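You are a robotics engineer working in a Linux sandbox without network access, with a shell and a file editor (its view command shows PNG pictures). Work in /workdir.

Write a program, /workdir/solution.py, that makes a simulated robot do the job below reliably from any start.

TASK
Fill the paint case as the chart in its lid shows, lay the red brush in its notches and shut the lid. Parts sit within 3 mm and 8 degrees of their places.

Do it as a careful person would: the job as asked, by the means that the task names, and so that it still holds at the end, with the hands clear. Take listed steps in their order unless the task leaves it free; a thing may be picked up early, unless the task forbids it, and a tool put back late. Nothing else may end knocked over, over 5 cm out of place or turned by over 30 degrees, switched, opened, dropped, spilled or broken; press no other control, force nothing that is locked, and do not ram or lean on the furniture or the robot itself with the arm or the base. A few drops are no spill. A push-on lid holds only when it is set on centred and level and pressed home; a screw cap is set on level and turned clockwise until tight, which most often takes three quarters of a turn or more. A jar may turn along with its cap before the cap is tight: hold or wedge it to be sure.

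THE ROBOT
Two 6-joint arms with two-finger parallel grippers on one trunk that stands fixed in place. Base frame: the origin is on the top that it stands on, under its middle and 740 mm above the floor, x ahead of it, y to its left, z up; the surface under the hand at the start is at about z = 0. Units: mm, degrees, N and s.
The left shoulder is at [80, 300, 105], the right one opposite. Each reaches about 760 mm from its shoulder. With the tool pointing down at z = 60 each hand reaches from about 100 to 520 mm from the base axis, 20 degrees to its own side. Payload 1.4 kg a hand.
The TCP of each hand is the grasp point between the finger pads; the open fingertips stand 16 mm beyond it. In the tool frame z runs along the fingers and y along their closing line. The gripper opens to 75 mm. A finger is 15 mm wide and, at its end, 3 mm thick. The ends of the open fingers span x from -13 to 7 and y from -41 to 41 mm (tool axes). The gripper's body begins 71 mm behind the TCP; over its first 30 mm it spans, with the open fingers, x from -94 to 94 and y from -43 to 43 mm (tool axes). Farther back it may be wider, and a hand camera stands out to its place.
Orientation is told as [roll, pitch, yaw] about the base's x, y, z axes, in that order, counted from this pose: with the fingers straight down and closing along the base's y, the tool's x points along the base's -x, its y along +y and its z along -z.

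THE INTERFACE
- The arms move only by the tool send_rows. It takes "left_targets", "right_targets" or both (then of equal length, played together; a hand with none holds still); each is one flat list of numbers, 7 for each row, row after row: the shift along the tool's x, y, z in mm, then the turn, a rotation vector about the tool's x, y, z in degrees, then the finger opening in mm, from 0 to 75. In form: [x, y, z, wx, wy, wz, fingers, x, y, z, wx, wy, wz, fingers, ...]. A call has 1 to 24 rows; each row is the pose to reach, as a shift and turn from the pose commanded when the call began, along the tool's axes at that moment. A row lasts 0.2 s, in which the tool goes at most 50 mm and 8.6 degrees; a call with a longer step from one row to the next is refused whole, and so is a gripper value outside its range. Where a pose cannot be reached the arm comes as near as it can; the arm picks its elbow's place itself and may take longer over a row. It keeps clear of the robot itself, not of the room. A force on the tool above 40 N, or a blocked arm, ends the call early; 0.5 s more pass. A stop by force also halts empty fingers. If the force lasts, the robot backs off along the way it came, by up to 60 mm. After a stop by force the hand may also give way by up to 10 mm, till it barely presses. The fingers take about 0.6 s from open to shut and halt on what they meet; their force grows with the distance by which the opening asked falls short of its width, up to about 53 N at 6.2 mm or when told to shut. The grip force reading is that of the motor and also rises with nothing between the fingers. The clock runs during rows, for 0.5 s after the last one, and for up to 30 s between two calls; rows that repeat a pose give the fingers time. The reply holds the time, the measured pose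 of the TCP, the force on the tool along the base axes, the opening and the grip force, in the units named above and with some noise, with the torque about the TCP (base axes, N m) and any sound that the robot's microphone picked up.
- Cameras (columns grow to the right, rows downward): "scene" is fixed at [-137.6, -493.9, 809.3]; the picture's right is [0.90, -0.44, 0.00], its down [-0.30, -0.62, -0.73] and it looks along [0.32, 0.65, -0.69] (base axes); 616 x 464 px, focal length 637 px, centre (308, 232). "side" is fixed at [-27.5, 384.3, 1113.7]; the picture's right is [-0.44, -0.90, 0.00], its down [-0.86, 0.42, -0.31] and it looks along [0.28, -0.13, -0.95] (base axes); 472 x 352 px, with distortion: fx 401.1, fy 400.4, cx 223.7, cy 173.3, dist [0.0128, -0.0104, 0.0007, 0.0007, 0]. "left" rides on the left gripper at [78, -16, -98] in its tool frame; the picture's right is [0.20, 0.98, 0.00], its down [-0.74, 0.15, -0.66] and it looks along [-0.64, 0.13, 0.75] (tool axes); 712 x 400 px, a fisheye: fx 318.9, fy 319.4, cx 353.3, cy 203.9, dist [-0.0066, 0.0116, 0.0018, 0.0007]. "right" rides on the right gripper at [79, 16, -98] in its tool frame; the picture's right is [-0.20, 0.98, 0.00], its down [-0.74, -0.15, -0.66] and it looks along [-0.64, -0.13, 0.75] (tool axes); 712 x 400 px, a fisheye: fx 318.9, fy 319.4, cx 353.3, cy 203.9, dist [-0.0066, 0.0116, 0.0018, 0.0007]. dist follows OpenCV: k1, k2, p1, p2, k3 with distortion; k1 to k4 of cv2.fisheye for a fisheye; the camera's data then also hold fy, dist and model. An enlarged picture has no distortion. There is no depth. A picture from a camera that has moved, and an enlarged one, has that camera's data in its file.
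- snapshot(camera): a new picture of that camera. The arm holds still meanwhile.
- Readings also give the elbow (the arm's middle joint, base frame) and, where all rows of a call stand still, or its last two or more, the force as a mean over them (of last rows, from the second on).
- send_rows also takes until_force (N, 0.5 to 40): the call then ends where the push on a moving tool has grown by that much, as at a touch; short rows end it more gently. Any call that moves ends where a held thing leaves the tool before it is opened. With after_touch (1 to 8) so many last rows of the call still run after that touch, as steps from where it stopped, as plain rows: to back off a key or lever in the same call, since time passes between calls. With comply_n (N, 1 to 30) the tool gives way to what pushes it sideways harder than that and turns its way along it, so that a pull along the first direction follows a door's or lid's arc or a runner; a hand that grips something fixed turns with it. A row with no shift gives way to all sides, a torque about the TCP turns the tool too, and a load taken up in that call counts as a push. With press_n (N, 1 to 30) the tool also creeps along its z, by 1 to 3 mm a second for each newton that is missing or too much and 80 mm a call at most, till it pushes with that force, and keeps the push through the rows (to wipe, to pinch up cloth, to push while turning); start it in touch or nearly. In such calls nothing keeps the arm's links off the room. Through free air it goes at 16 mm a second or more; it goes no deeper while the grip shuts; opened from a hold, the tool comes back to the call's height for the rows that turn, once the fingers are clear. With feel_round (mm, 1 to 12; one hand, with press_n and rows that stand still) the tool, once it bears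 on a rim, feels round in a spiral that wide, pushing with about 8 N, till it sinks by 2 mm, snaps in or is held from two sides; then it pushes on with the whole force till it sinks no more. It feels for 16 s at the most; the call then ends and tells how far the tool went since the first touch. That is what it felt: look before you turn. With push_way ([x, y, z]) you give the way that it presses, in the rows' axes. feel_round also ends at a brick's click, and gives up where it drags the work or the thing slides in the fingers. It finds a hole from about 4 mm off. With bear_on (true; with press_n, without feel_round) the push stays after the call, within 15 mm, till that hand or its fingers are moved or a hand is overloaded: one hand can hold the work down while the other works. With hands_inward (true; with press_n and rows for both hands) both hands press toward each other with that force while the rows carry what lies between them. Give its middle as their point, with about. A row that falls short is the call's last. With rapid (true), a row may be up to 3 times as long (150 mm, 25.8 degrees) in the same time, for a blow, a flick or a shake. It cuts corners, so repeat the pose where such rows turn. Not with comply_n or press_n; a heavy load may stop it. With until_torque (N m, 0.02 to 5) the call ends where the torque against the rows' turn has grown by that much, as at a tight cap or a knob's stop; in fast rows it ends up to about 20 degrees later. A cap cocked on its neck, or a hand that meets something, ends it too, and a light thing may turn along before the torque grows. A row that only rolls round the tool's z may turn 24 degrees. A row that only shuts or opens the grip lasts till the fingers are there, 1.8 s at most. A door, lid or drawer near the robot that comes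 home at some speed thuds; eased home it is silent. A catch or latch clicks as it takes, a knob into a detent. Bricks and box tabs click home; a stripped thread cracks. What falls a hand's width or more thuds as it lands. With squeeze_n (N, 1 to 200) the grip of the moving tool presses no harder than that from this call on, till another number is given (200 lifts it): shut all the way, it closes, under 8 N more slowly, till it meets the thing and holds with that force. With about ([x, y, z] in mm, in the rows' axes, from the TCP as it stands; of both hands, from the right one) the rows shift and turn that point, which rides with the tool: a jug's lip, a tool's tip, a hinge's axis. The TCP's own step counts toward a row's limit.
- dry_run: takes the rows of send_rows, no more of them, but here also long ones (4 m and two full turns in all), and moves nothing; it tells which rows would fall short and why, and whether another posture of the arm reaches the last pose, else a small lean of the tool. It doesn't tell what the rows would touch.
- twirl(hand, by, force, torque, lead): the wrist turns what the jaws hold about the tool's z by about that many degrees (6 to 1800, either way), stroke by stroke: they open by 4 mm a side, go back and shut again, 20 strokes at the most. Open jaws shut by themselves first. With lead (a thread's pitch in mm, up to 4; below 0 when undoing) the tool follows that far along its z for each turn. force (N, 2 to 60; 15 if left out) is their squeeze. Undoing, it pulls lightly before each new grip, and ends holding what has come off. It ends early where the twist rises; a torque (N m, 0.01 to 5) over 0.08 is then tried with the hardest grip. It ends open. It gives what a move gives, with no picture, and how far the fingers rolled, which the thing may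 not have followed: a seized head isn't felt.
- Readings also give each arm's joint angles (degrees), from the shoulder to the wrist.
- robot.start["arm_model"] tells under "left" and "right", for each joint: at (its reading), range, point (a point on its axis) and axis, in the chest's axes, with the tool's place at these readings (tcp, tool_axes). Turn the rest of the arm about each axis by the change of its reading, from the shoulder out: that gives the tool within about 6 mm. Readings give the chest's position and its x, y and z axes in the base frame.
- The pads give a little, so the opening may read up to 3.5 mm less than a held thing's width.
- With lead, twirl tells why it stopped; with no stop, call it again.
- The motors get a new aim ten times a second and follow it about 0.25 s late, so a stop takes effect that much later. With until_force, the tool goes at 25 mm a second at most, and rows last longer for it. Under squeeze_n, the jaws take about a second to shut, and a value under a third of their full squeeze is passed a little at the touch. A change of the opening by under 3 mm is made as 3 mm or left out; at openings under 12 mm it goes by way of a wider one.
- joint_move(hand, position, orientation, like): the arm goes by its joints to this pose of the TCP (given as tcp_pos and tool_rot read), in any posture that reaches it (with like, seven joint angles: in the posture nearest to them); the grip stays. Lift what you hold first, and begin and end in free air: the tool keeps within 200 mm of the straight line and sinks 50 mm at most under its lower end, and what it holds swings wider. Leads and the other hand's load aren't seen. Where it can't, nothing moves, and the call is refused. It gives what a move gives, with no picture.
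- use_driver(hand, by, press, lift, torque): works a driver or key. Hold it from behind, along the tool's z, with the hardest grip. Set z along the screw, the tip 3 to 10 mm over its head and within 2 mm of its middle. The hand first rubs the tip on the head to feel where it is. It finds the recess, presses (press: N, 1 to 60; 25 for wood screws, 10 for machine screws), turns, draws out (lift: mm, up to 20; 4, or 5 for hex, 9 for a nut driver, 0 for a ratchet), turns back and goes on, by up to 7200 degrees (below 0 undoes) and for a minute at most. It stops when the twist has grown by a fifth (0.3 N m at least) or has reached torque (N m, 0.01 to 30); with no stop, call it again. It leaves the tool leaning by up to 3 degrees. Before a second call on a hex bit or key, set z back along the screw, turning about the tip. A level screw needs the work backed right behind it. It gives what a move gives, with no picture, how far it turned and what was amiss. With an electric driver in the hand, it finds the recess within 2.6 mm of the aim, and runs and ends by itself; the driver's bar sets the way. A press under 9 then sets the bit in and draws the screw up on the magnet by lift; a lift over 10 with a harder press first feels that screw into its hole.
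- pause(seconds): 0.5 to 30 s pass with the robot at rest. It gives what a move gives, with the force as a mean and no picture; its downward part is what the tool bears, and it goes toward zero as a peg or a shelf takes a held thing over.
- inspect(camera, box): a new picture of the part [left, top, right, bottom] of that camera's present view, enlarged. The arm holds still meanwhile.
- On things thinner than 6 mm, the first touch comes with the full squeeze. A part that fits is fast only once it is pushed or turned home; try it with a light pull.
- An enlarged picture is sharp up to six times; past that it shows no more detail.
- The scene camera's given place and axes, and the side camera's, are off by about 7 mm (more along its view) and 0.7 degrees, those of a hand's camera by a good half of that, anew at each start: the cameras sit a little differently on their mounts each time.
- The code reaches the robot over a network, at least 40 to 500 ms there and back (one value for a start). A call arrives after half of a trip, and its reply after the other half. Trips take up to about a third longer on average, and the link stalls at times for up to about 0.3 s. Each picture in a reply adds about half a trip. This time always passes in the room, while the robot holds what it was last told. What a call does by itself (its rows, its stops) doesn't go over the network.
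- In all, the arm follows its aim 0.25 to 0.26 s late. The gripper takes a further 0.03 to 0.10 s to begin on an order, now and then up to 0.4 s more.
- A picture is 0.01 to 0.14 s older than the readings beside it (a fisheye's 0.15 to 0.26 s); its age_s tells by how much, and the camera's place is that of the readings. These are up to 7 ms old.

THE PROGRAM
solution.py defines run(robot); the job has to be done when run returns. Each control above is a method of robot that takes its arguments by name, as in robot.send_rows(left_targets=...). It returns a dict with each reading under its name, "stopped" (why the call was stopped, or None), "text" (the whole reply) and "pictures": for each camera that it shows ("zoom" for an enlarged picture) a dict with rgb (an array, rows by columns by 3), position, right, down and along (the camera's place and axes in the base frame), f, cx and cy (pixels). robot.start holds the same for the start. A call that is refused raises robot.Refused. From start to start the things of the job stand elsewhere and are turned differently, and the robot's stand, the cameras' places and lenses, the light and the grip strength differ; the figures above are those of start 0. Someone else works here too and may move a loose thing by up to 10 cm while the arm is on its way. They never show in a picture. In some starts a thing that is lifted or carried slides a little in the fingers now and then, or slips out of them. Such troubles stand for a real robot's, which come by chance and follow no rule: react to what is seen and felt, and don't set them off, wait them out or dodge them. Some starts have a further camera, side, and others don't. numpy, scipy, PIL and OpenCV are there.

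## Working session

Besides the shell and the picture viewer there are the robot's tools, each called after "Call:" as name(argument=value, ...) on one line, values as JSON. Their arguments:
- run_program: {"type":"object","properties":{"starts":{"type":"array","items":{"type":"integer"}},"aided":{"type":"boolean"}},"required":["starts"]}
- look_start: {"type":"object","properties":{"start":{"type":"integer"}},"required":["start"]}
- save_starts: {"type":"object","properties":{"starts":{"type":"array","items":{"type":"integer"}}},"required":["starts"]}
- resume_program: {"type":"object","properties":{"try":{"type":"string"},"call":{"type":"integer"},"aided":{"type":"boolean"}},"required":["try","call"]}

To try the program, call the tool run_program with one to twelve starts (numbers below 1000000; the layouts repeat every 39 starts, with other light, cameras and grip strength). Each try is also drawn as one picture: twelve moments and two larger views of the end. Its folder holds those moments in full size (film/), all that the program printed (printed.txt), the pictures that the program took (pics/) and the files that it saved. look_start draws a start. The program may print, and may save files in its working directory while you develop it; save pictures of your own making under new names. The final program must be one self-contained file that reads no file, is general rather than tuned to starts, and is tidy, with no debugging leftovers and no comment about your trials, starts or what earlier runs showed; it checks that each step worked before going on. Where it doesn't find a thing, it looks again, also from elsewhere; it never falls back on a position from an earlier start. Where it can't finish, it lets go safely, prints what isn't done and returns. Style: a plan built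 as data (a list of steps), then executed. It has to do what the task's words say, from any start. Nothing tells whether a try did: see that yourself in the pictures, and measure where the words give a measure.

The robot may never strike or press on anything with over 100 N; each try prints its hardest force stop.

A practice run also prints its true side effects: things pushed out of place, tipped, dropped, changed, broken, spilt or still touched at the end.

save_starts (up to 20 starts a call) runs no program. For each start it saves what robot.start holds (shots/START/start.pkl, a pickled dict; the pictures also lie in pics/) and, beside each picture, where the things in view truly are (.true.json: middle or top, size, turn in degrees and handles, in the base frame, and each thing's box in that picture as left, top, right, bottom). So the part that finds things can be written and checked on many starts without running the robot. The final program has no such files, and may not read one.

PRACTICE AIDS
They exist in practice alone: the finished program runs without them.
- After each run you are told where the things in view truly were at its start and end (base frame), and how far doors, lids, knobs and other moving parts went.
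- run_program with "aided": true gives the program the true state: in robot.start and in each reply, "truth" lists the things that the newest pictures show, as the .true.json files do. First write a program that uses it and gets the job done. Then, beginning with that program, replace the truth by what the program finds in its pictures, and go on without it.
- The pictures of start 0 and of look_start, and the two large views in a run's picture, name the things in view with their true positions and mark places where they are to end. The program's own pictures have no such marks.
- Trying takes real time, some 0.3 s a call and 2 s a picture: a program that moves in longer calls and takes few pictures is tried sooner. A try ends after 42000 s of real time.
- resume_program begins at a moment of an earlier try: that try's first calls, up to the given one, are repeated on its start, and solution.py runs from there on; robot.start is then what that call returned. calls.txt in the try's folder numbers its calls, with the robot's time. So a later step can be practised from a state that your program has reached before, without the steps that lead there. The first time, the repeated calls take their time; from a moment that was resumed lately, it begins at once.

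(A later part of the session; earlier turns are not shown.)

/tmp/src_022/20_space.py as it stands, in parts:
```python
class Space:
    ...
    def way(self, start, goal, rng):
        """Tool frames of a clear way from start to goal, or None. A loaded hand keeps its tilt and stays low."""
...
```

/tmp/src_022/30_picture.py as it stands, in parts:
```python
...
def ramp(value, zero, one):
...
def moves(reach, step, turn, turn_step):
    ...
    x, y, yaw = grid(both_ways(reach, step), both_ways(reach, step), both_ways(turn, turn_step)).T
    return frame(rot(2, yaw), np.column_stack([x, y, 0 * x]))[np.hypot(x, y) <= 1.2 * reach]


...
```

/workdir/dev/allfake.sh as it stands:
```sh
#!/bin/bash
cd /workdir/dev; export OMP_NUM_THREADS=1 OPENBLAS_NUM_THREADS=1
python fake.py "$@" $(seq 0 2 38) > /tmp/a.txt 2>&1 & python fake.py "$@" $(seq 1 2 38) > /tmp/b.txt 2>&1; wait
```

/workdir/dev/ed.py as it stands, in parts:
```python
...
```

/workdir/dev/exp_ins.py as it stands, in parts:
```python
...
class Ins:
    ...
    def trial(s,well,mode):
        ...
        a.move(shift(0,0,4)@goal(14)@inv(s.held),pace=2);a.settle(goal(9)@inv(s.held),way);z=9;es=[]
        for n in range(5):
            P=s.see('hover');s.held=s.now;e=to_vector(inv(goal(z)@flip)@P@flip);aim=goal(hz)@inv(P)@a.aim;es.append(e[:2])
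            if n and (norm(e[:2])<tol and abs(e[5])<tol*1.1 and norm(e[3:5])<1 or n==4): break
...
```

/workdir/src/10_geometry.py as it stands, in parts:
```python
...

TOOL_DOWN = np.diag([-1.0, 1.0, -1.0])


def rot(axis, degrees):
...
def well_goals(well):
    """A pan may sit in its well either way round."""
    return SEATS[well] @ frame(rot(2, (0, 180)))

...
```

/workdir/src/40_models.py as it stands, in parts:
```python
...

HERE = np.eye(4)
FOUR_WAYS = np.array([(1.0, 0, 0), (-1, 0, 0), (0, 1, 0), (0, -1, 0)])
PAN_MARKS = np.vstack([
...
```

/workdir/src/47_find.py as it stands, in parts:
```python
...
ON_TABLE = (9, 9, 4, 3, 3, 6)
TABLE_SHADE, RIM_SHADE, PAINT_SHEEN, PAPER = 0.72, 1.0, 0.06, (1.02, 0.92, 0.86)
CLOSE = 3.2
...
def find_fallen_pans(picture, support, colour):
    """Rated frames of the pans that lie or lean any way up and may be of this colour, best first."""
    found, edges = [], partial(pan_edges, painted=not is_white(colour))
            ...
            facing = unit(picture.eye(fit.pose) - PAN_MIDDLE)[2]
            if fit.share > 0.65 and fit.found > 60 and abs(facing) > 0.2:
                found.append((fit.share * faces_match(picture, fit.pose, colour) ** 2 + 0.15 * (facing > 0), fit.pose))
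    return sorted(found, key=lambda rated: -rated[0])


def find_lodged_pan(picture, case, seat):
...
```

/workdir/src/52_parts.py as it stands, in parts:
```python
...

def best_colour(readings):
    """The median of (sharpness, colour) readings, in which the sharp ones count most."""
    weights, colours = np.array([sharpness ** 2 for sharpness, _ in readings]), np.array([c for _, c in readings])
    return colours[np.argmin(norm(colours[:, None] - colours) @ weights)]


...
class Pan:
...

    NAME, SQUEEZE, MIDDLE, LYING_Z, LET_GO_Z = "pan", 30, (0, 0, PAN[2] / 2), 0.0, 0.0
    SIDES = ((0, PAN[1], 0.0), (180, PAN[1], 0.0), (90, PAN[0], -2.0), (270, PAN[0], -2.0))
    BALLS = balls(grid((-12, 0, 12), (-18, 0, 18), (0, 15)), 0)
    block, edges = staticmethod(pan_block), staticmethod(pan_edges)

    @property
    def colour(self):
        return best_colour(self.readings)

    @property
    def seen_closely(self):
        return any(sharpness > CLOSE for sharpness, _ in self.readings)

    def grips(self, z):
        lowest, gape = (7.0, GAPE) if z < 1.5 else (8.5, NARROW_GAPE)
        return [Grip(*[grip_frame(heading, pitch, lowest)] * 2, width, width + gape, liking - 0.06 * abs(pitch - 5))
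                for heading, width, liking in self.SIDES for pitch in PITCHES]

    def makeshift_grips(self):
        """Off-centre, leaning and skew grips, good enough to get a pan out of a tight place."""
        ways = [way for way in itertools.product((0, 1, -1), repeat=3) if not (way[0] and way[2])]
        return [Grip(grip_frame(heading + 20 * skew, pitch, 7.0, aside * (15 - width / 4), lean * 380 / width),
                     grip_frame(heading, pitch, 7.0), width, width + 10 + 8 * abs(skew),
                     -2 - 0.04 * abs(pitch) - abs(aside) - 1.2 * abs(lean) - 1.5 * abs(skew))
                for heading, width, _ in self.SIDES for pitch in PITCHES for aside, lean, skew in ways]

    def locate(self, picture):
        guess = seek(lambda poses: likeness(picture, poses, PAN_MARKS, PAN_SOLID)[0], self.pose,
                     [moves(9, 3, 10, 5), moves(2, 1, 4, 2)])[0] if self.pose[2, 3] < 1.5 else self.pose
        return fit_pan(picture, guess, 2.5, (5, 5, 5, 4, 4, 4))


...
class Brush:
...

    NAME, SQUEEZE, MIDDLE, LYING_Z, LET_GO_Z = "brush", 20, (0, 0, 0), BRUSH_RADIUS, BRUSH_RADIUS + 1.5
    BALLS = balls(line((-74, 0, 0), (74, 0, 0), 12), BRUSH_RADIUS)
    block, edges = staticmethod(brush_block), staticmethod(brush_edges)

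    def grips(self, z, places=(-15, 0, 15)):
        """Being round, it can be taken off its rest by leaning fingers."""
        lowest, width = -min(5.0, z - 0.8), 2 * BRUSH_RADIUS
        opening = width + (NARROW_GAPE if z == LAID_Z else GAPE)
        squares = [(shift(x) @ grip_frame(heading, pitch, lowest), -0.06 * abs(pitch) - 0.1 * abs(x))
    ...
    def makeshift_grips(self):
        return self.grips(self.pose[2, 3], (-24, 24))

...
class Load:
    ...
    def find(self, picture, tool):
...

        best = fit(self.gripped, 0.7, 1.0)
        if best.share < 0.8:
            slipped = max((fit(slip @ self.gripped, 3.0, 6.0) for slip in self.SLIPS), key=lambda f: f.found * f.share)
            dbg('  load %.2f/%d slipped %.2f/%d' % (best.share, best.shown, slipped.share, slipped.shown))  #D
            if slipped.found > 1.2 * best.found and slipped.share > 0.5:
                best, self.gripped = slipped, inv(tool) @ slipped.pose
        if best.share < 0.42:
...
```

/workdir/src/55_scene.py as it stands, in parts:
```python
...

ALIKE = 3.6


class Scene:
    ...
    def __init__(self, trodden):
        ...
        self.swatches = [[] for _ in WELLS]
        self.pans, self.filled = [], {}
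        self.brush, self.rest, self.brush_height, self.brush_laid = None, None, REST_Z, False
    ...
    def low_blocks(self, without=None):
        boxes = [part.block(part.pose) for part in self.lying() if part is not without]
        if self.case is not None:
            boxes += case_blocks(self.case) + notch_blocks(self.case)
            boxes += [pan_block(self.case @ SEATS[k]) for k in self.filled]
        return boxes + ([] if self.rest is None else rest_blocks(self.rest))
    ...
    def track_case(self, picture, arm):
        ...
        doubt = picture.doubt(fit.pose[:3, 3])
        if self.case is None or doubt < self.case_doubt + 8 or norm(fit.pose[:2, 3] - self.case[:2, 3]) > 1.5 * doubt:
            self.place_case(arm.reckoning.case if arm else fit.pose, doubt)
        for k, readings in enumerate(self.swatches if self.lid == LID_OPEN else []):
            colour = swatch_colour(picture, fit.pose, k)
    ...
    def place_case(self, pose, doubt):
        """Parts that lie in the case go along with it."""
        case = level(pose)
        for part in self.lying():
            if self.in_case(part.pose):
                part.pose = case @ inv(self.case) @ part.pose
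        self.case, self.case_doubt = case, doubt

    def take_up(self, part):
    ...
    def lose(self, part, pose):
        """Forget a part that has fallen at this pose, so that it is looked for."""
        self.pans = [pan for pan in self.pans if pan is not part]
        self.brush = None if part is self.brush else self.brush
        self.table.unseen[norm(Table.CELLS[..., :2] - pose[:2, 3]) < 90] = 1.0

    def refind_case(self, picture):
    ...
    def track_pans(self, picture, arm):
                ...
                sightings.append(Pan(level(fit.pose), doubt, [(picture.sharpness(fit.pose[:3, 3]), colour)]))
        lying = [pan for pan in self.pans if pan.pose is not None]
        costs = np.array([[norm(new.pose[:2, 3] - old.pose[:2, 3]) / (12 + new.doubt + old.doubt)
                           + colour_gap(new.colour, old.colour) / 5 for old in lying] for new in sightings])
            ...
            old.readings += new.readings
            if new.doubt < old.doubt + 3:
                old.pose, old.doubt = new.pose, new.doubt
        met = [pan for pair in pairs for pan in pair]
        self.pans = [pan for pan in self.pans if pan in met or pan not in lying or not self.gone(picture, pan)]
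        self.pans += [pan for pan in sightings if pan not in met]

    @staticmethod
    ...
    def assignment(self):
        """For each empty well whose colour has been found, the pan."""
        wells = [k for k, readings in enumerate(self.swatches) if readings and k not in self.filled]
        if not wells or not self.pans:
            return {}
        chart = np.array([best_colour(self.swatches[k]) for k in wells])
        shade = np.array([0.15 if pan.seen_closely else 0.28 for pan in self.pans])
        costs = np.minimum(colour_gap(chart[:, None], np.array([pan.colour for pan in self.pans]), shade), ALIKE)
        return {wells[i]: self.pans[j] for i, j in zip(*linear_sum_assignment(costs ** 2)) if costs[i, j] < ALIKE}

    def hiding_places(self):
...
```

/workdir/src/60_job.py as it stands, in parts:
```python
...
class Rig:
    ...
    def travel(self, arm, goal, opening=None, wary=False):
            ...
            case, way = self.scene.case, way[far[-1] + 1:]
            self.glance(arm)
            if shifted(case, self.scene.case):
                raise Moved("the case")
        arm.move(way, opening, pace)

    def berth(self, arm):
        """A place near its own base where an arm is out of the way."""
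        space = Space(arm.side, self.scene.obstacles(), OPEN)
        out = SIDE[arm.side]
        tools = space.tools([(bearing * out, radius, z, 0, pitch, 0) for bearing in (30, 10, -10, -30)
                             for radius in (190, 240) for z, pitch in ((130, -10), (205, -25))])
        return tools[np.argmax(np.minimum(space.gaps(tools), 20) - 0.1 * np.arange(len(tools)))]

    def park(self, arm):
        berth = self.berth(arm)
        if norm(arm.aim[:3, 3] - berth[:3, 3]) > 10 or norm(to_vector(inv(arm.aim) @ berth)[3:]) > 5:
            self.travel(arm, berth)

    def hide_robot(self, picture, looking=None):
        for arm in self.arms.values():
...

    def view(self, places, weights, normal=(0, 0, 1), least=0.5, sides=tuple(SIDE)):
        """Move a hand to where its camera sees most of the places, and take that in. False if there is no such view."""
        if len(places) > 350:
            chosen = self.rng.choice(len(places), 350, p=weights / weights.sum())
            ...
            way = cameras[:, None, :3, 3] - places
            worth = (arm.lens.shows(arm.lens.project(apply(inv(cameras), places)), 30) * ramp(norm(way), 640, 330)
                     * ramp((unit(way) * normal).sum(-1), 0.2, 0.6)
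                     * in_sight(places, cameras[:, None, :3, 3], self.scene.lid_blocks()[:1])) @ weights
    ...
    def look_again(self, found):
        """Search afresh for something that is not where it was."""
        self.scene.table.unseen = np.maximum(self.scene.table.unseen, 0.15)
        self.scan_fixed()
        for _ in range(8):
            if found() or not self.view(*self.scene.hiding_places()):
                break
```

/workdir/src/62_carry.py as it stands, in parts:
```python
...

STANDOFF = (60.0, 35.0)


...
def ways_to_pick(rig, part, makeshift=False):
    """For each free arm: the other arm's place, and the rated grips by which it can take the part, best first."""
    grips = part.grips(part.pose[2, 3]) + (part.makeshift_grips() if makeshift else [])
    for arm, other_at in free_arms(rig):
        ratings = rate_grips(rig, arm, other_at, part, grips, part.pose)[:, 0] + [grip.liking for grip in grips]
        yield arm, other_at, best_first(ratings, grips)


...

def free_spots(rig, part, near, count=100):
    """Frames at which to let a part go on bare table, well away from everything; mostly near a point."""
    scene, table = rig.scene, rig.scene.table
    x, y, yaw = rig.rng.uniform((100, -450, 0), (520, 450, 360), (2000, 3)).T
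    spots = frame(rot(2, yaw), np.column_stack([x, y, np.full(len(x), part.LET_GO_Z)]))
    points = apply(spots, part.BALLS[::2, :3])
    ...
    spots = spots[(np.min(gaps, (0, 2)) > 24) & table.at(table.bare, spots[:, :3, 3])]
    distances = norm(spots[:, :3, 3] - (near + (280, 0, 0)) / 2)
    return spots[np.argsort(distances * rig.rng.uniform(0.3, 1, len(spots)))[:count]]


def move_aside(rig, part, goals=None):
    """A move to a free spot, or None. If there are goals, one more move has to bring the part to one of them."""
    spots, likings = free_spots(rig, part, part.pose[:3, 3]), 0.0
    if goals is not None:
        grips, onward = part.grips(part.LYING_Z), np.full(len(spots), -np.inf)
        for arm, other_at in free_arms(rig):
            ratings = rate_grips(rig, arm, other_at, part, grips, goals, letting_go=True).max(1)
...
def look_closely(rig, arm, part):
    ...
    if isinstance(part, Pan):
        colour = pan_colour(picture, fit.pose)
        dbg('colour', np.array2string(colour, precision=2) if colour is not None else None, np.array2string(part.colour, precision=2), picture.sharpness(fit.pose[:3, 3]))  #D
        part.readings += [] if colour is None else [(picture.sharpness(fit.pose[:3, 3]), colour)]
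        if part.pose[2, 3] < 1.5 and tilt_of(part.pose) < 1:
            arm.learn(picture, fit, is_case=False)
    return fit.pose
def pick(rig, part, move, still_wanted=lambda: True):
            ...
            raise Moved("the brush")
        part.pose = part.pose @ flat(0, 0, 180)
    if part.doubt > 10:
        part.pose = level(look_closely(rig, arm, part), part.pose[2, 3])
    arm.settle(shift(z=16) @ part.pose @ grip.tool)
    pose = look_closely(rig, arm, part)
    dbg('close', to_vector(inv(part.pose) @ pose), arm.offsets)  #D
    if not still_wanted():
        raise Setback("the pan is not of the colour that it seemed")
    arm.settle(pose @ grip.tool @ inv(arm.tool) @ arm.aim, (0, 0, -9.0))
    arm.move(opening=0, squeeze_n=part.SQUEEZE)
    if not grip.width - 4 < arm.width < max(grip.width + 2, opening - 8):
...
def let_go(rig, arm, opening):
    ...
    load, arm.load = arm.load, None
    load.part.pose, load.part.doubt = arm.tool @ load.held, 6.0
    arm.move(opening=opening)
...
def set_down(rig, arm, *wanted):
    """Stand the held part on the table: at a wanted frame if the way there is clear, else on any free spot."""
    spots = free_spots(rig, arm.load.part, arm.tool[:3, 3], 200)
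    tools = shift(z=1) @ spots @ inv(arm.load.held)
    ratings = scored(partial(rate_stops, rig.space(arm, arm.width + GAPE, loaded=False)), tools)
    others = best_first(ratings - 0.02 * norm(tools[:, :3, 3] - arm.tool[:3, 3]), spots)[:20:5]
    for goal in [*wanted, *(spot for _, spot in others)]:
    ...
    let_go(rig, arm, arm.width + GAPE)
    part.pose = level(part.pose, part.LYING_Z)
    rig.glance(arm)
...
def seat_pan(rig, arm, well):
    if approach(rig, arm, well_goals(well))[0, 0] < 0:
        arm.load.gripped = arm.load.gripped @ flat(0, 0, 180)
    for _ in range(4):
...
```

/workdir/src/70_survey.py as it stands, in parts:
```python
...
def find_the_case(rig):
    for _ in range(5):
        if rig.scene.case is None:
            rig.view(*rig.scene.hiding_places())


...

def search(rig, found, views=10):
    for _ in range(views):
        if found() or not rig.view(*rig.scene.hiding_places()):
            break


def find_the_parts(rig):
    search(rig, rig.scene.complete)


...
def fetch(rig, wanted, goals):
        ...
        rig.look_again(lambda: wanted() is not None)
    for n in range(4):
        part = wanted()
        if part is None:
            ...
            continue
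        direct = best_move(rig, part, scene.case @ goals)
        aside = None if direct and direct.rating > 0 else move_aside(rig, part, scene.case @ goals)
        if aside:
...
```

```bash
cd /workdir; cp -r src /tmp/src_pre_fallen; cat > /tmp/e1.py <<'EOF'
import sys; sys.path.insert(0,'/workdir/dev')
from ed import sub
# --- colours
sub("TABLE_SHADE, RIM_SHADE, PAINT_SHEEN, PAPER = 0.72, 1.0, 0.06","TABLE_SHADE, RIM_SHADE, PAINT_SHEEN, PAPER = 0.74, 1.15, 0.06")
sub('''def best_colour(readings):
    """The median of (sharpness, colour) readings, in which the sharp ones count most."""
    weights, colours = np.array([sharpness ** 2 for sharpness, _ in readings]), np.array([c for _, c in readings])
    return colours[np.argmin(norm(colours[:, None] - colours) @ weights)]
''','''def best_colour(readings, sharp_enough):
    """The median of (sharpness, colour) readings, in which the sharp ones count most."""
    sharpness, colours = map(np.array, zip(*readings))
    return colours[np.argmin(norm(colours[:, None] - colours) @ np.minimum(sharpness, sharp_enough) ** 2)]
''')
sub('''    block, edges = staticmethod(pan_block), staticmethod(pan_edges)

    @property
    def colour(self):
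        return best_colour(self.readings)

    @property
    def seen_closely(self):
        return any(sharpness > CLOSE for sharpness, _ in self.readings)

    def grips(self, z):
        lowest, gape = (7.0, GAPE) if z < 1.5 else (8.5, NARROW_GAPE)
        return [Grip(*[grip_frame(heading, pitch, lowest)] * 2, width, width + gape, liking - 0.06 * abs(pitch - 5))
                for heading, width, liking in self.SIDES for pitch in PITCHES]
''','''    block = staticmethod(pan_block)

    @property
    def colour(self):
        return best_colour(self.readings, CLOSE)

    @property
    def stands(self):
        """Whether it is upright on the table."""
        return self.pose is not None and self.pose[2, 3] < 1.5 and tilt_of(self.pose) < 1

    @property
    def tumbled(self):
        return stance_of(self.pose) != UPRIGHT

    @classmethod
    def bottom(cls, pose):
        return apply(pose, cls.BALLS[:, :3])[:, 2].min()

    @staticmethod
    def on_table(pose):
        stance = STANCES[stance_of(pose)]
        return level(pose @ inv(stance)) @ stance

    def edges(self, eye):
        return pan_edges(eye, not is_white(self.colour))

    def unlike(self, colours):
        """How unlike each of the colours its readings are on the whole."""
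        sharpness, seen = map(np.array, zip(*self.readings))
        gaps = colour_gap(colours[:, None], seen, np.where(sharpness > CLOSE, 0.15, 0.28))
        return np.sqrt(np.average(np.minimum(gaps, 8) ** 2, 1, np.minimum(sharpness, 2) ** 2))

    def grips(self, pose):
        """One that is upside down has to be taken by its foot."""
        lowest, gapes = (7.0, [GAPE]) if self.bottom(pose) < 1.5 else (8.5, [NARROW_GAPE, GAPE])
        turn = STANCES[UPSIDE_DOWN] if stance_of(pose) == UPSIDE_DOWN else HERE
        return [Grip(*[turn @ grip_frame(heading, pitch, lowest)] * 2, width, width + gape,
                     liking - 0.06 * abs(pitch - 5) - 0.3 * (max(gapes) - gape))
                for heading, width, liking in self.SIDES for pitch in PITCHES for gape in gapes]
''')
sub('''        ways = [way for way in itertools.product((0, 1, -1), repeat=3) if not (way[0] and way[2])]
        return [Grip(grip_frame(heading + 20 * skew, pitch, 7.0, aside * (15 - width / 4), lean * 380 / width),
                     grip_frame(heading, pitch, 7.0), width, width + 10 + 8 * abs(skew),
                     -2 - 0.04 * abs(pitch) - abs(aside) - 1.2 * abs(lean) - 1.5 * abs(skew))
                for heading, width, _ in self.SIDES for pitch in PITCHES for aside, lean, skew in ways]

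    def locate(self, picture):
        guess = seek(lambda poses: likeness(picture, poses, PAN_MARKS, PAN_SOLID)[0], self.pose,
                     [moves(9, 3, 10, 5), moves(2, 1, 4, 2)])[0] if self.pose[2, 3] < 1.5 else self.pose
        return fit_pan(picture, guess, 2.5, (5, 5, 5, 4, 4, 4))
''','''        if self.tumbled:
            stance = STANCES[stance_of(self.pose)]
            x, y, z = np.abs(stance[:3, :3]) @ PAN
            return [Grip(*[inv(stance) @ grip_frame(heading, pitch, z - 9)] * 2, width, width + 12, -0.04 * abs(pitch))
                    for heading, width in ((0, y), (90, x), (180, y), (270, x)) for pitch in PITCHES]
        ways = [way for way in itertools.product((0, 1, -1), repeat=3) if not (way[0] and way[2])]
        return [Grip(grip_frame(heading + 20 * skew, pitch, 7.0, aside * (15 - width / 4), lean * 380 / width),
                     grip_frame(heading, pitch, 7.0), width, width + 10 + 8 * abs(skew),
                     -2 - 0.04 * abs(pitch) - abs(aside) - 1.2 * abs(lean) - 4 * abs(skew))
                for heading, width, _ in self.SIDES for pitch in PITCHES for aside, lean, skew in ways]

    @staticmethod
    def ways_to_lie(pose):
        """The stances, each with a liking, in which to put down a pan that is now posed so; each move may roll it."""
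        likings = {stance_of(pose): -25.0, UPRIGHT: 0.0}
        if stance_of(pose) == UPSIDE_DOWN:
            likings = {**likings, ON_ITS_SIDE: -10.0, ON_ITS_SIDE + 1: -10.0}
        return STANCES[list(likings)], list(likings.values())

    def locate(self, picture):
        """Its fit in a close picture, the same way round as it was thought to be; or None."""
        if not self.stands and self.doubt > 10:
            middle = apply(self.pose, PAN_MIDDLE)
            found = find_fallen_pans(picture, lambda at: self.bottom(self.pose) if norm(at - middle) < 35 else None,
                                     self.colour)
            fit = found[0][1] if found and found[0][0] > 0.55 else None
            if fit and np.trace(inv(self.pose) @ fit.pose) < np.trace(inv(self.pose) @ fit.pose @ HALF_TURN):
                fit.pose = fit.pose @ HALF_TURN
            return fit
        stages = [moves(9, 3, 10, 5), moves(2, 1, 4, 2)] * self.stands
        guesses = [self.pose, *seek(lambda poses: likeness(picture, poses, PAN_MARKS, PAN_SOLID)[0], self.pose, stages)]
        fits = [fit_pan(picture, guess, slack, (5, 5, 5, 4, 4, 4)) for guess in guesses for slack in (2.5, 4.5)]
        return max(filter(None, fits), key=lambda fit: fit.share * fit.found, default=None)
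''')
sub('''    block, edges = staticmethod(brush_block), staticmethod(brush_edges)

    def grips(self, z, places=(-15, 0, 15)):
        """Being round, it can be taken off its rest by leaning fingers."""
        lowest, width = -min(5.0, z - 0.8), 2 * BRUSH_RADIUS
''','''    block, edges, tumbled = staticmethod(brush_block), staticmethod(brush_edges), False

    @staticmethod
    def on_table(pose):
        return level(pose, BRUSH_RADIUS)

    @staticmethod
    def ways_to_lie(_):
        return shift(z=BRUSH_RADIUS + 1.5)[None], [0.0]

    def grips(self, pose, places=(-15, 0, 15)):
        """Being round, it can be taken off its rest by leaning fingers."""
        z = pose[2, 3]
        lowest, width = -min(5.0, z - 0.8), 2 * BRUSH_RADIUS
''')
sub("return self.grips(self.pose[2, 3], (-24, 24))","return self.grips(self.pose, (-24, 24))")
sub('NAME, SQUEEZE, MIDDLE, LYING_Z, LET_GO_Z = "pan", 30, (0, 0, PAN[2] / 2), 0.0, 0.0','NAME, SQUEEZE, MIDDLE = "pan", 30, PAN_MIDDLE')
sub('NAME, SQUEEZE, MIDDLE, LYING_Z, LET_GO_Z = "brush", 20, (0, 0, 0), BRUSH_RADIUS, BRUSH_RADIUS + 1.5','NAME, SQUEEZE, MIDDLE = "brush", 20, (0, 0, 0)')
sub("TOOL_DOWN = np.diag([-1.0, 1.0, -1.0])\n","TOOL_DOWN = np.diag([-1.0, 1.0, -1.0])\nHERE, HALF_TURN = np.eye(4), np.diag([-1.0, -1.0, 1.0, 1.0])\n")
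sub("HERE = np.eye(4)\nFOUR_WAYS","FOUR_WAYS")
sub("part.pose = part.pose @ flat(0, 0, 180)","part.pose = part.pose @ HALF_TURN")
sub("arm.load.gripped = arm.load.gripped @ flat(0, 0, 180)","arm.load.gripped = arm.load.gripped @ HALF_TURN")
sub("return SEATS[well] @ frame(rot(2, (0, 180)))","return SEATS[well] @ np.array([HERE, HALF_TURN])")
# --- held part
sub('''        best = fit(self.gripped, 0.7, 1.0)
        if best.share < 0.8:
            slipped = max((fit(slip @ self.gripped, 3.0, 6.0) for slip in self.SLIPS), key=lambda f: f.found * f.share)
            dbg('  load %.2f/%d slipped %.2f/%d' % (best.share, best.shown, slipped.share, slipped.shown))  #D
            if slipped.found > 1.2 * best.found and slipped.share > 0.5:
''','''        def rating(slid):
            change = to_vector(inv(tool @ self.gripped) @ slid.pose)
            return slid.share - 0.01 * norm(change[:3]) - 0.005 * norm(change[3:])

        best = fit(self.gripped, 0.7, 1.0)
        if best.share < 0.8:
            slipped = max((fit(slip @ self.gripped, 3.0, 6.0) for slip in self.SLIPS), key=rating)
            dbg('  load %.2f/%d slipped %.2f/%d' % (best.share, best.shown, slipped.share, slipped.shown), to_vector(inv(tool @ self.gripped) @ slipped.pose))  #D
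            if rating(slipped) > best.share + 0.06 and slipped.found > best.found and slipped.share > 0.5:
''')
# --- fallen finder
sub('''    """Rated frames of the pans that lie or lean any way up and may be of this colour, best first."""''','''    """Rated fits of the pans that lie or lean any way up and may be of this colour, best first."""''')
sub('''            if fit.share > 0.65 and fit.found > 60 and abs(facing) > 0.2:
                found.append((fit.share * faces_match(picture, fit.pose, colour) ** 2 + 0.15 * (facing > 0), fit.pose))
''','''            if fit.share > 0.65 and fit.found > 60 and abs(facing) > 0.2:
                paint = pan_colour(picture, fit.pose) if stance_of(fit.pose) == UPRIGHT else None
                if paint is None or colour_gap(paint, colour) < 4.5:
                    found.append((fit.share * faces_match(picture, fit.pose, colour) ** 2 + 0.15 * (facing > 0), fit))
''')
# --- scene
sub("ALIKE = 3.6\n","UNLIKE, BOUNCE = 6.5, 220.0\n")
sub("self.pans, self.filled = [], {}","self.pans, self.filled, self.fallen = [], {}, None")
sub('''        if self.case is None or doubt < self.case_doubt + 8 or norm(fit.pose[:2, 3] - self.case[:2, 3]) > 1.5 * doubt:
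            self.place_case(arm.reckoning.case if arm else fit.pose, doubt)
''','''        trust, slack = (8, 1.5 * doubt) if arm else (0, 25 + doubt)
        if self.case is None or doubt < self.case_doubt + trust or norm(fit.pose[:2, 3] - self.case[:2, 3]) > slack:
            self.place_case(arm.reckoning.case if arm else fit.pose, doubt)
''')
sub('''        """Parts that lie in the case go along with it."""
        case = level(pose)
        for part in self.lying():
            if self.in_case(part.pose):
                part.pose = case @ inv(self.case) @ part.pose
        self.case, self.case_doubt = case, doubt
''','''        """Parts that lie in the case go along with it; no pan can stand on the table there."""
        case = level(pose)
        for part in self.lying():
            if self.in_case(part.pose):
                part.pose = case @ inv(self.case) @ part.pose
        self.case, self.case_doubt = case, doubt
        self.pans = [pan for pan in self.pans if not (pan.stands and self.in_case(pan.pose))]
''')
sub('''        """Forget a part that has fallen at this pose, so that it is looked for."""
        self.pans = [pan for pan in self.pans if pan is not part]
        self.brush = None if part is self.brush else self.brush
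        self.table.unseen[norm(Table.CELLS[..., :2] - pose[:2, 3]) < 90] = 1.0
''','''        """Count a part as fallen near this pose, so that it is looked for."""
        self.pans = [pan for pan in self.pans if pan is not part]
        self.brush = None if part is self.brush else self.brush
        self.fallen, part.pose = part, pose
        self.table.unseen[norm(Table.CELLS[..., :2] - pose[:2, 3]) < 90] = 1.0

    def near_fall(self, point):
        return isinstance(self.fallen, Pan) and norm(point[:2] - self.fallen.pose[:2, 3]) < BOUNCE

    def track_fallen_pan(self, picture, least):
        """Take the fallen pan back if the picture shows it with so high a rating."""
        known = [pan.pose for pan in self.pans if pan.pose is not None] + list(self.case @ SEATS[list(self.filled)])
        middles = apply(np.reshape(known, (-1, 4, 4)), [PAN_MIDDLE]).reshape(-1, 3)
        eye, pan = picture.pose[:3, 3], self.fallen

        def support(point):
            if self.near_fall(point) and in_sight(point, eye, self.lid_blocks()):
                return TRAY_Z if self.in_case(shift(*point)) else 0.0
            return None

        for rating, fit in find_fallen_pans(picture, support, pan.colour):
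            pose = self.brought_to_rest(fit.pose, eye)
            dbg('fallen? %.2f' % rating, short(fit.pose), short(pose)) if rating > least - 0.1 else None  #D
            if rating > least and pose is not None and (norm(middles - apply(pose, PAN_MIDDLE)) > 13).all():
                self.fallen, pan.pose, pan.doubt = None, pose, 15.0
                self.pans.append(pan)
                return

    def brought_to_rest(self, pose, eye):
        """A pan's frame, moved along the line of sight to where it lies on something; None if that is far off."""
        poses = frame(p=np.arange(-22, 23)[:, None] * unit(pose[:3, 3] - eye)) @ pose
        points = apply(poses, grid(*np.linspace(-0.4, 0.4, 5) * PAN[:, None]) + PAN_MIDDLE)
        boxes = case_blocks(self.case) + notch_blocks(self.case) + ([] if self.rest is None else rest_blocks(self.rest))
        boxes += [pan_block(self.case @ SEATS[k]) for k in self.filled]
        sunk = np.min([points[..., 2]] + [box.distance(points) for box in boxes], (0, 2)) < 1.5
        pose = poses[sunk.argmax()]
        if sunk[0] or not sunk.any():
            return None
        lying = Pan.on_table(pose)
        clear = min(box.distance(apply(lying, Pan.BALLS[:, :3])).min() for box in boxes) > 2
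        return lying if clear else pose
''')
sub('''        if self.case is not None:
            places = places[case_blocks(self.case)[0].distance(places) > 8]
''','''        taken = [] if self.case is None else [block(self.case, (*np.negative(CASE_HALF), 0), (*CASE_HALF, 1), 8)]
        for box in taken + [pan_block(pan.pose, 14) for pan in self.pans if pan.pose is not None and not pan.stands]:
            places = places[box.distance(places) > 0]
''')
sub('''        lying = [pan for pan in self.pans if pan.pose is not None]
        costs''','''        lying = [pan for pan in self.pans if pan.stands]
        costs''')
sub('''            if new.doubt < old.doubt + 3:
                old.pose, old.doubt = new.pose, new.doubt
        met = [pan for pair in pairs for pan in pair]
        self.pans = [pan for pan in self.pans if pan in met or pan not in lying or not self.gone(picture, pan)]
        self.pans += [pan for pan in sightings if pan not in met]
''','''            if new.doubt < old.doubt + 3 or norm(new.pose[:2, 3] - old.pose[:2, 3]) > 5 + new.doubt + old.doubt:
                old.pose, old.doubt = new.pose, new.doubt
        met = [pan for pair in pairs for pan in pair]
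        self.pans = [pan for pan in self.pans if pan in met or pan not in lying or not self.gone(picture, pan)]
        self.pans += [pan for pan in sightings if pan not in met and not self.near_fall(pan.pose[:3, 3])]
''')
sub('''        wells = [k for k, readings in enumerate(self.swatches) if readings and k not in self.filled]
        if not wells or not self.pans:
            return {}
        chart = np.array([best_colour(self.swatches[k]) for k in wells])
        shade = np.array([0.15 if pan.seen_closely else 0.28 for pan in self.pans])
        costs = np.minimum(colour_gap(chart[:, None], np.array([pan.colour for pan in self.pans]), shade), ALIKE)
        return {wells[i]: self.pans[j] for i, j in zip(*linear_sum_assignment(costs ** 2)) if costs[i, j] < ALIKE}
''','''        wells = [k for k, readings in enumerate(self.swatches) if readings]
        if not wells or not self.pans:
            return {}
        chart = np.array([best_colour(self.swatches[k], 1.0) for k in wells])
        gaps = np.array([pan.unlike(chart) for pan in self.pans])
        fitting = (gaps < np.minimum(gaps.min(1, keepdims=True) + 2, UNLIKE)) & [k not in self.filled for k in wells]
        pairs = zip(*linear_sum_assignment(np.where(fitting, gaps, UNLIKE) ** 2))
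        return {wells[j]: self.pans[i] for i, j in pairs if fitting[i, j]}
''')
# --- views
sub('''    def view(self, places, weights, normal=(0, 0, 1), least=0.5, sides=tuple(SIDE)):
        """Move a hand to where its camera sees most of the places, and take that in. False if there is no such view."""
''','''    def view(self, places, weights, normal=(0, 0, 1), least=0.5, sides=tuple(SIDE), near=330, square=0.6):
        """Move a hand to where its camera sees most of the places, and take that in. Gives the arm, or None.

        A place counts in full from within `near`, and if the cosine to its normal is at least `square`.
        """
''')
sub('''30) * ramp(norm(way), 640, 330)
                     * ramp((unit(way) * normal).sum(-1), 0.2, 0.6)''','''30) * ramp(norm(way), 2 * near, near)
                     * ramp((unit(way) * normal).sum(-1), square - 0.4, square)''')
sub('''                self.glance(arm)
                return True
        return False
''','''                self.glance(arm)
                return arm
        return None

    def look_where_it_fell(self, found):
        """Look closely, from one side after another, round the place where a part was lost."""
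        scene = self.scene
        for n in range(7):
            if found() or scene.fallen is None:
                break
            middle, steps = scene.fallen.pose[:3, 3] * (1, 1, 0), np.linspace(-1, 1, 5) * (50 + 15 * n)
            normal = rot(2, 137 * n) @ rot(1, 22) @ (0, 0, 1)
            arm = self.view(middle + grid(steps, steps, (15,)), np.ones(25), normal, near=230, square=0.95)
            for half_width in (130, 200) if arm else ():
                if isinstance(scene.fallen, Pan):
                    picture = self.hide_robot(arm.look(middle, half_width), arm)
                    scene.track_fallen_pan(picture, max(0.78 - 0.06 * n, 0.52))
        scene.fallen = None
''')
sub('''        """Search afresh for something that is not where it was."""
        self.scene.table.unseen = np.maximum(self.scene.table.unseen, 0.15)
        self.scan_fixed()
        for _ in range(8):
            if found() or not self.view(*self.scene.hiding_places()):
                break
''','''        """Search afresh for something that is not where it was."""
        self.look_where_it_fell(found)
        if not found():
            self.scene.table.unseen = np.maximum(self.scene.table.unseen, 0.15)
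            self.scan_fixed()
            self.search(found, 8)

    def search(self, found, views):
        for _ in range(views):
            if found() or not self.view(*self.scene.hiding_places()):
                break
''')
sub('''def search(rig, found, views=10):
    for _ in range(views):
        if found() or not rig.view(*rig.scene.hiding_places()):
            break


def find_the_parts(rig):
    search(rig, rig.scene.complete)
''','''def find_the_parts(rig):
    rig.search(rig.scene.complete, 10)
''')
sub('''    for _ in range(5):
        if rig.scene.case is None:
            rig.view(*rig.scene.hiding_places())
''','''    rig.search(lambda: rig.scene.case is not None, 5)
''')
# --- choosing moves
sub('''    grips = part.grips(part.pose[2, 3]) + (part.makeshift_grips() if makeshift else [])
    for arm, other_at in free_arms(rig):
        ratings = rate_grips(rig, arm, other_at, part, grips, part.pose)[:, 0] + [grip.liking for grip in grips]
        yield arm, other_at, best_first(ratings, grips)
''','''    grips = part.grips(part.pose) + (part.makeshift_grips() if makeshift else [])
    tools = shift(z=LOOKING_HEIGHT) @ part.pose @ np.array([grip.tool for grip in grips])
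    for arm, other_at in free_arms(rig):
        hidden = ~in_sight(np.tile(part.pose[:3, 3], (len(grips), 1)), (tools @ arm.mount)[:, :3, 3], rig.scene.lid_blocks())
        ratings = rate_grips(rig, arm, other_at, part, grips, part.pose)[:, 0] + [grip.liking for grip in grips]
        yield arm, other_at, best_first(ratings - 8 * hidden, grips)
''')
sub("STANDOFF = (60.0, 35.0)\n","STANDOFF, LOOKING_HEIGHT = (60.0, 35.0), 16.0\n")
sub('''def free_spots(rig, part, near, count=100):
    """Frames at which to let a part go on bare table, well away from everything; mostly near a point."""
''','''def free_spots(rig, part, pose, count=100):
    """Frames, and their likings, at which to let a part that is posed so go on bare table, well away from everything."""
''')
sub("np.column_stack([x, y, np.full(len(x), part.LET_GO_Z)]))","np.column_stack([x, y, 0 * x]))")
sub('''    distances = norm(spots[:, :3, 3] - (near + (280, 0, 0)) / 2)
    return spots[np.argsort(distances * rig.rng.uniform(0.3, 1, len(spots)))[:count]]
''','''    distances = norm(spots[:, :3, 3] - (pose[:3, 3] + (280, 0, 0)) / 2)
    spots = spots[np.argsort(distances * rig.rng.uniform(0.3, 1, len(spots)))[:count]]
    stances, likings = part.ways_to_lie(pose)
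    return (spots[:, None] @ stances).reshape(-1, 4, 4), np.tile(likings, len(spots))
''')
sub('''    spots, likings = free_spots(rig, part, part.pose[:3, 3]), 0.0
    if goals is not None:
        grips, onward = part.grips(part.LYING_Z), np.full(len(spots), -np.inf)
''','''    if part.tumbled:
        return best_move(rig, part, *free_spots(rig, part, part.pose, 40), makeshift=True)
    spots, likings = free_spots(rig, part, part.pose)
    if goals is not None:
        grips, onward = part.grips(part.on_table(part.pose)), np.full(len(spots), -np.inf)
''')
# --- picking
sub('''        colour = pan_colour(picture, fit.pose)
        dbg('colour',''','''        colour = pan_colour(picture, fit.pose) if stance_of(fit.pose) == UPRIGHT else None
        dbg('colour',''')
sub("        if part.pose[2, 3] < 1.5 and tilt_of(part.pose) < 1:\n","        if part.stands:\n")
sub('''    if part.doubt > 10:
        part.pose = level(look_closely(rig, arm, part), part.pose[2, 3])
    arm.settle(shift(z=16) @ part.pose @ grip.tool)
''','''    if part.doubt > 10:
        pose = look_closely(rig, arm, part)
        part.pose, part.doubt = level(pose, part.pose[2, 3]) if tilt_of(part.pose) < 1 else pose, 5.0
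        turn = norm(to_vector(inv(planned) @ part.pose)[3:])
        gap = rig.space(arm, opening, part).gaps(part.pose @ grip.tool)[0]
        if gap < -1.5 or 25 < turn < 155:
            raise Moved(f"the {part.NAME}")
    arm.settle(shift(z=LOOKING_HEIGHT) @ part.pose @ grip.tool)
''')
sub("load.part.pose, load.part.doubt = arm.tool @ load.held, 6.0","load.part.pose, load.part.doubt = arm.tool @ load.held, 12.0")
sub('''    spots = free_spots(rig, arm.load.part, arm.tool[:3, 3], 200)
''','''    spots, likings = free_spots(rig, arm.load.part, arm.tool @ arm.load.held, 200)
''')
sub("others = best_first(ratings - 0.02","others = best_first(ratings + likings - 0.02")
sub("part.pose = level(part.pose, part.LYING_Z)","part.pose = part.on_table(part.pose)")
sub("    for n in range(4):\n        part = wanted()","    for n in range(5):\n        part = wanted()")
sub("        direct = best_move(rig, part, scene.case @ goals)\n","        direct = None if part.tumbled else best_move(rig, part, scene.case @ goals)\n")
EOF
python /tmp/e1.py && dev/build.sh dev && sed -n 175,198p src/30_picture.py; cat dev/fake.py | head -150; cat dev/allfake.sh
```

```text
def seek(score, guess, stages, keep=1):
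    """Search round the guess in ever finer stages of moves; the best poses, best first."""
    poses = guess.reshape(-1, 4, 4)
    for stage in stages:
        poses = (poses[:, None] @ stage).reshape(-1, 4, 4)
        values = np.concatenate([score(poses[k:k + 2000]) for k in range(0, len(poses), 2000)])
        stride = np.diff(np.unique(np.round(stage[:, 0, 3], 3)), append=np.inf)[0]
        best = []
        while len(best) < keep and values.max() > -np.inf:
            best.append(poses[values.argmax()])
            alike = np.abs(wrap(yaw_of(poses) - yaw_of(best[-1]))) < 25
            values[alike & (norm(poses[:, :2, 3] - best[-1][:2, 3]) < 2.5 * stride)] = -np.inf
        poses = np.array(best)
    return poses


# ---------------------------------------------------------------------------
# Fine fit: a thing is a set of edges, rows of point, direction, outward direction and kind
# ---------------------------------------------------------------------------

ANY_EDGE, WHITE_ENDS, WHITE_BEGINS, WOOD_ENDS, DARK_ENDS, RED_ENDS = range(6)
EDGE_COLOURS = np.array([(0, 0, 0), (0.4, 0, -1.0), (0.25, 0.4, 0.35), (-0.8, 0.8, 0), (0.3, 0.4, 0.3),
                         (-0.45, 0.85, 0)], np.float32)

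"""Whole plan on a kinematic fake robot with oracle perception: fake.py [-v] [seed=S] layouts"""
import oracle as O, lib, sys, time, collections
from lib import *
G=vars(lib); V='-v' in sys.argv; SEED=([int(a[5:]) for a in sys.argv if a.startswith('seed=')]+[0])[0]
COL=np.array([(1,.9,.1),(1,.5,.1),(.9,.1,.1),(1,.5,.7),(.5,.1,.7),(.1,.2,.9),(.1,.7,.7),(.1,.7,.1),(.4,.22,.1),(.45,.45,.45),(.03,.03,.03),(1,1,1)])
class Fake:
    class Refused(Exception): pass
    def __init__(s,rig):
        s.rig=rig; s.T={k:a.read.copy() for k,a in rig.arms.items()}; s.w={k:75. for k in SIDE}; s.gw=0; s.calls=0; s.rows=0; s.worst=collections.defaultdict(lambda:(99,'')); s.where=''
    def note(s,k,v):
        if v<s.worst[k][0]: s.worst[k]=(round(float(v),1),s.where+':'+'/'.join(f.f_code.co_name for f in frames()))
    def send_rows(s,left_targets=None,right_targets=None,**o):
        side='left' if left_targets else 'right'; R=np.reshape(left_targets or right_targets,(-1,7)); s.calls+=1; s.rows+=len(R)
        T=np.concatenate([[s.T[side]],s.T[side]@from_vector(R[:,:6])]); d=to_vector(inv(T[:-1])@T[1:])
        if norm(d[:,:3]).max()>50 or norm(d[:,3:]).max()>8.6: raise s.Refused('long row')
        arm=s.rig.arms[side]; sc=s.rig.scene; mate=s.rig.arms[other(side)]; q=joints_of(side,T[1:]); s.note('room',joint_room(q).min())
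        w=R[-1,6] if R[-1,6]>0 else s.gw-1
        c,r=arm_balls(side,q,w,arm.load_balls())
        for f in frames():
            if f.f_code.co_name in('take_lid','turn_lid','leave_lid_open','ease_lid_down'): break
        else: s.note('lid',min((b.distance(c)-r).min() for b in sc.lid_blocks()))
        s.note('table',(sc.table.distance(c)-r).min()); s.note('z',(c[...,2]-r).min())
        outer=len(LINK_BALLS[0])+len(LINK_BALLS[1])-1
        s.note('trunk',min((b.distance(c)-r)[:,outer:].min() for b in TRUNK))
        n,z=mate.balls(); s.note('other',(norm(c[::3,:,None]-n)-z-r[:,None]).min())
        own=s.part if not arm.load else None
        if not arm.load: s.note('low',min((b.distance(c)-r).min() for b in sc.low_blocks(own)))
        s.T[side]=T[-1]; s.w[side]=w; out={'stopped':None}
        for k in SIDE:
            out[k+'_tcp_pos']=s.T[k][:3,3]; out[k+'_tool_rot']=Rotation.from_matrix(s.T[k][:3,:3]@TOOL_DOWN).as_euler('xyz',degrees=True); out[k+'_width']=s.w[k]
        return out
def frames():
    f=sys._getframe(3); out=[]
    while f and len(out)<4:
        if f.f_code.co_name not in('play','g','frames','note','send_rows'): out.append(f)
        f=f.f_back
    return out
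def glance(rig,arm):
    sc=rig.scene
    if sc.lid<70 and rig.hidden: sc.pans.append(rig.hidden.pop())
    sc.seen_shut|=sc.lid==0; sc.table.unseen*=0.7
    return None,None
Rig.glance=glance; Rig.scan_fixed=lambda r:None
G.update(look_closely=lambda rig,arm,p:p.pose,look_at_load=lambda a,*b:setattr(a.load,"held",a.load.gripped),measure_case=lambda rig,a,p:rig.scene.case,feels_lid=lambda a:True,
  confirm_seat=lambda rig,a,p,w:rig.scene.seat(p,w),confirm_brush=lambda rig,a:setattr(rig.scene,'brush_laid',True))
def slide(s):
    s.arm.move(s.aim_for(s.posed(0.2,s.DIP))); s.measure(); return True
Seating.slide=slide
EV=[]
def hook(name,note):
    f=G[name]
    def g(*a,**k):
        note(*a,**k); return f(*a,**k)
    G[name]=g
def npick(rig,part,move,*a):
    rig.robot.gw=move.grip.width; rig.robot.part=part; rig.robot.where=part.NAME+str(part.pose[:2,3].astype(int))
    if V: print('  pick',move.arm.side,part.NAME,part.pose[:2,3].astype(int),'%.0f'%move.rating,move.grip.width,'%.1f'%move.grip.liking,'->',move.goal[:3,3].astype(int))
hook('pick',npick); hook('set_down',lambda *a:EV.append('via')); hook('take_lid',lambda rig,f:EV.append('lid(%s %d %d)'%(f.arm.side[0],f.x,f.end)))
G['print']=lambda *a:(EV.append('!'+str(a[0])),V and print(*a))
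if __name__=='__main__':
  for n in [int(a) for a in sys.argv[1:] if a.isdigit()]:
    rig=O.oracle(n); sc=rig.scene; rig.rng=np.random.default_rng(SEED); rig.hidden=[]; t=time.time(); EV.clear(); r=np.random.default_rng(n+SEED)
    if n==37: sc.pans.append(Pan(flat(150,420,20),3))
    if len(sc.pans)<12: rig.hidden=[Pan(sc.case@flat(r.uniform(-95,95),r.uniform(126,150),r.uniform(0,180)),3)]
    for k,p in enumerate(sc.pans+rig.hidden): p.readings=[(5,COL[k])]; sc.swatches[k]=[(1,COL[k])]
    for a in rig.arms.values():
        a.take_readings(rig.robot.start); a.sent=a.read
    rig.robot=Fake(rig); rig.robot.part=None; rig.reckoning.sighted=set(SIDE)
    for a in rig.arms.values(): a.robot=rig.robot
    left=[s.name for s in execute(rig,PLAN[1:]) if s.done]; execute(rig,[Step('back',withdraw)])
    E=collections.Counter(EV)
    print(n,'OK' if not left else 'LEFT '+left[0],'%.0fs'%(time.time()-t),rig.robot.calls,'; '.join(k+('*%d'%v if v>1 else '') for k,v in E.items()),
      {k:v for k,v in rig.robot.worst.items() if v[0]<{'room':1,'z':0,'low':-0.5}.get(k,1)},flush=True)
#!/bin/bash
cd /workdir/dev; export OMP_NUM_THREADS=1 OPENBLAS_NUM_THREADS=1
python fake.py "$@" $(seq 0 2 38) > /tmp/a.txt 2>&1 & python fake.py "$@" $(seq 1 2 38) > /tmp/b.txt 2>&1; wait
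```

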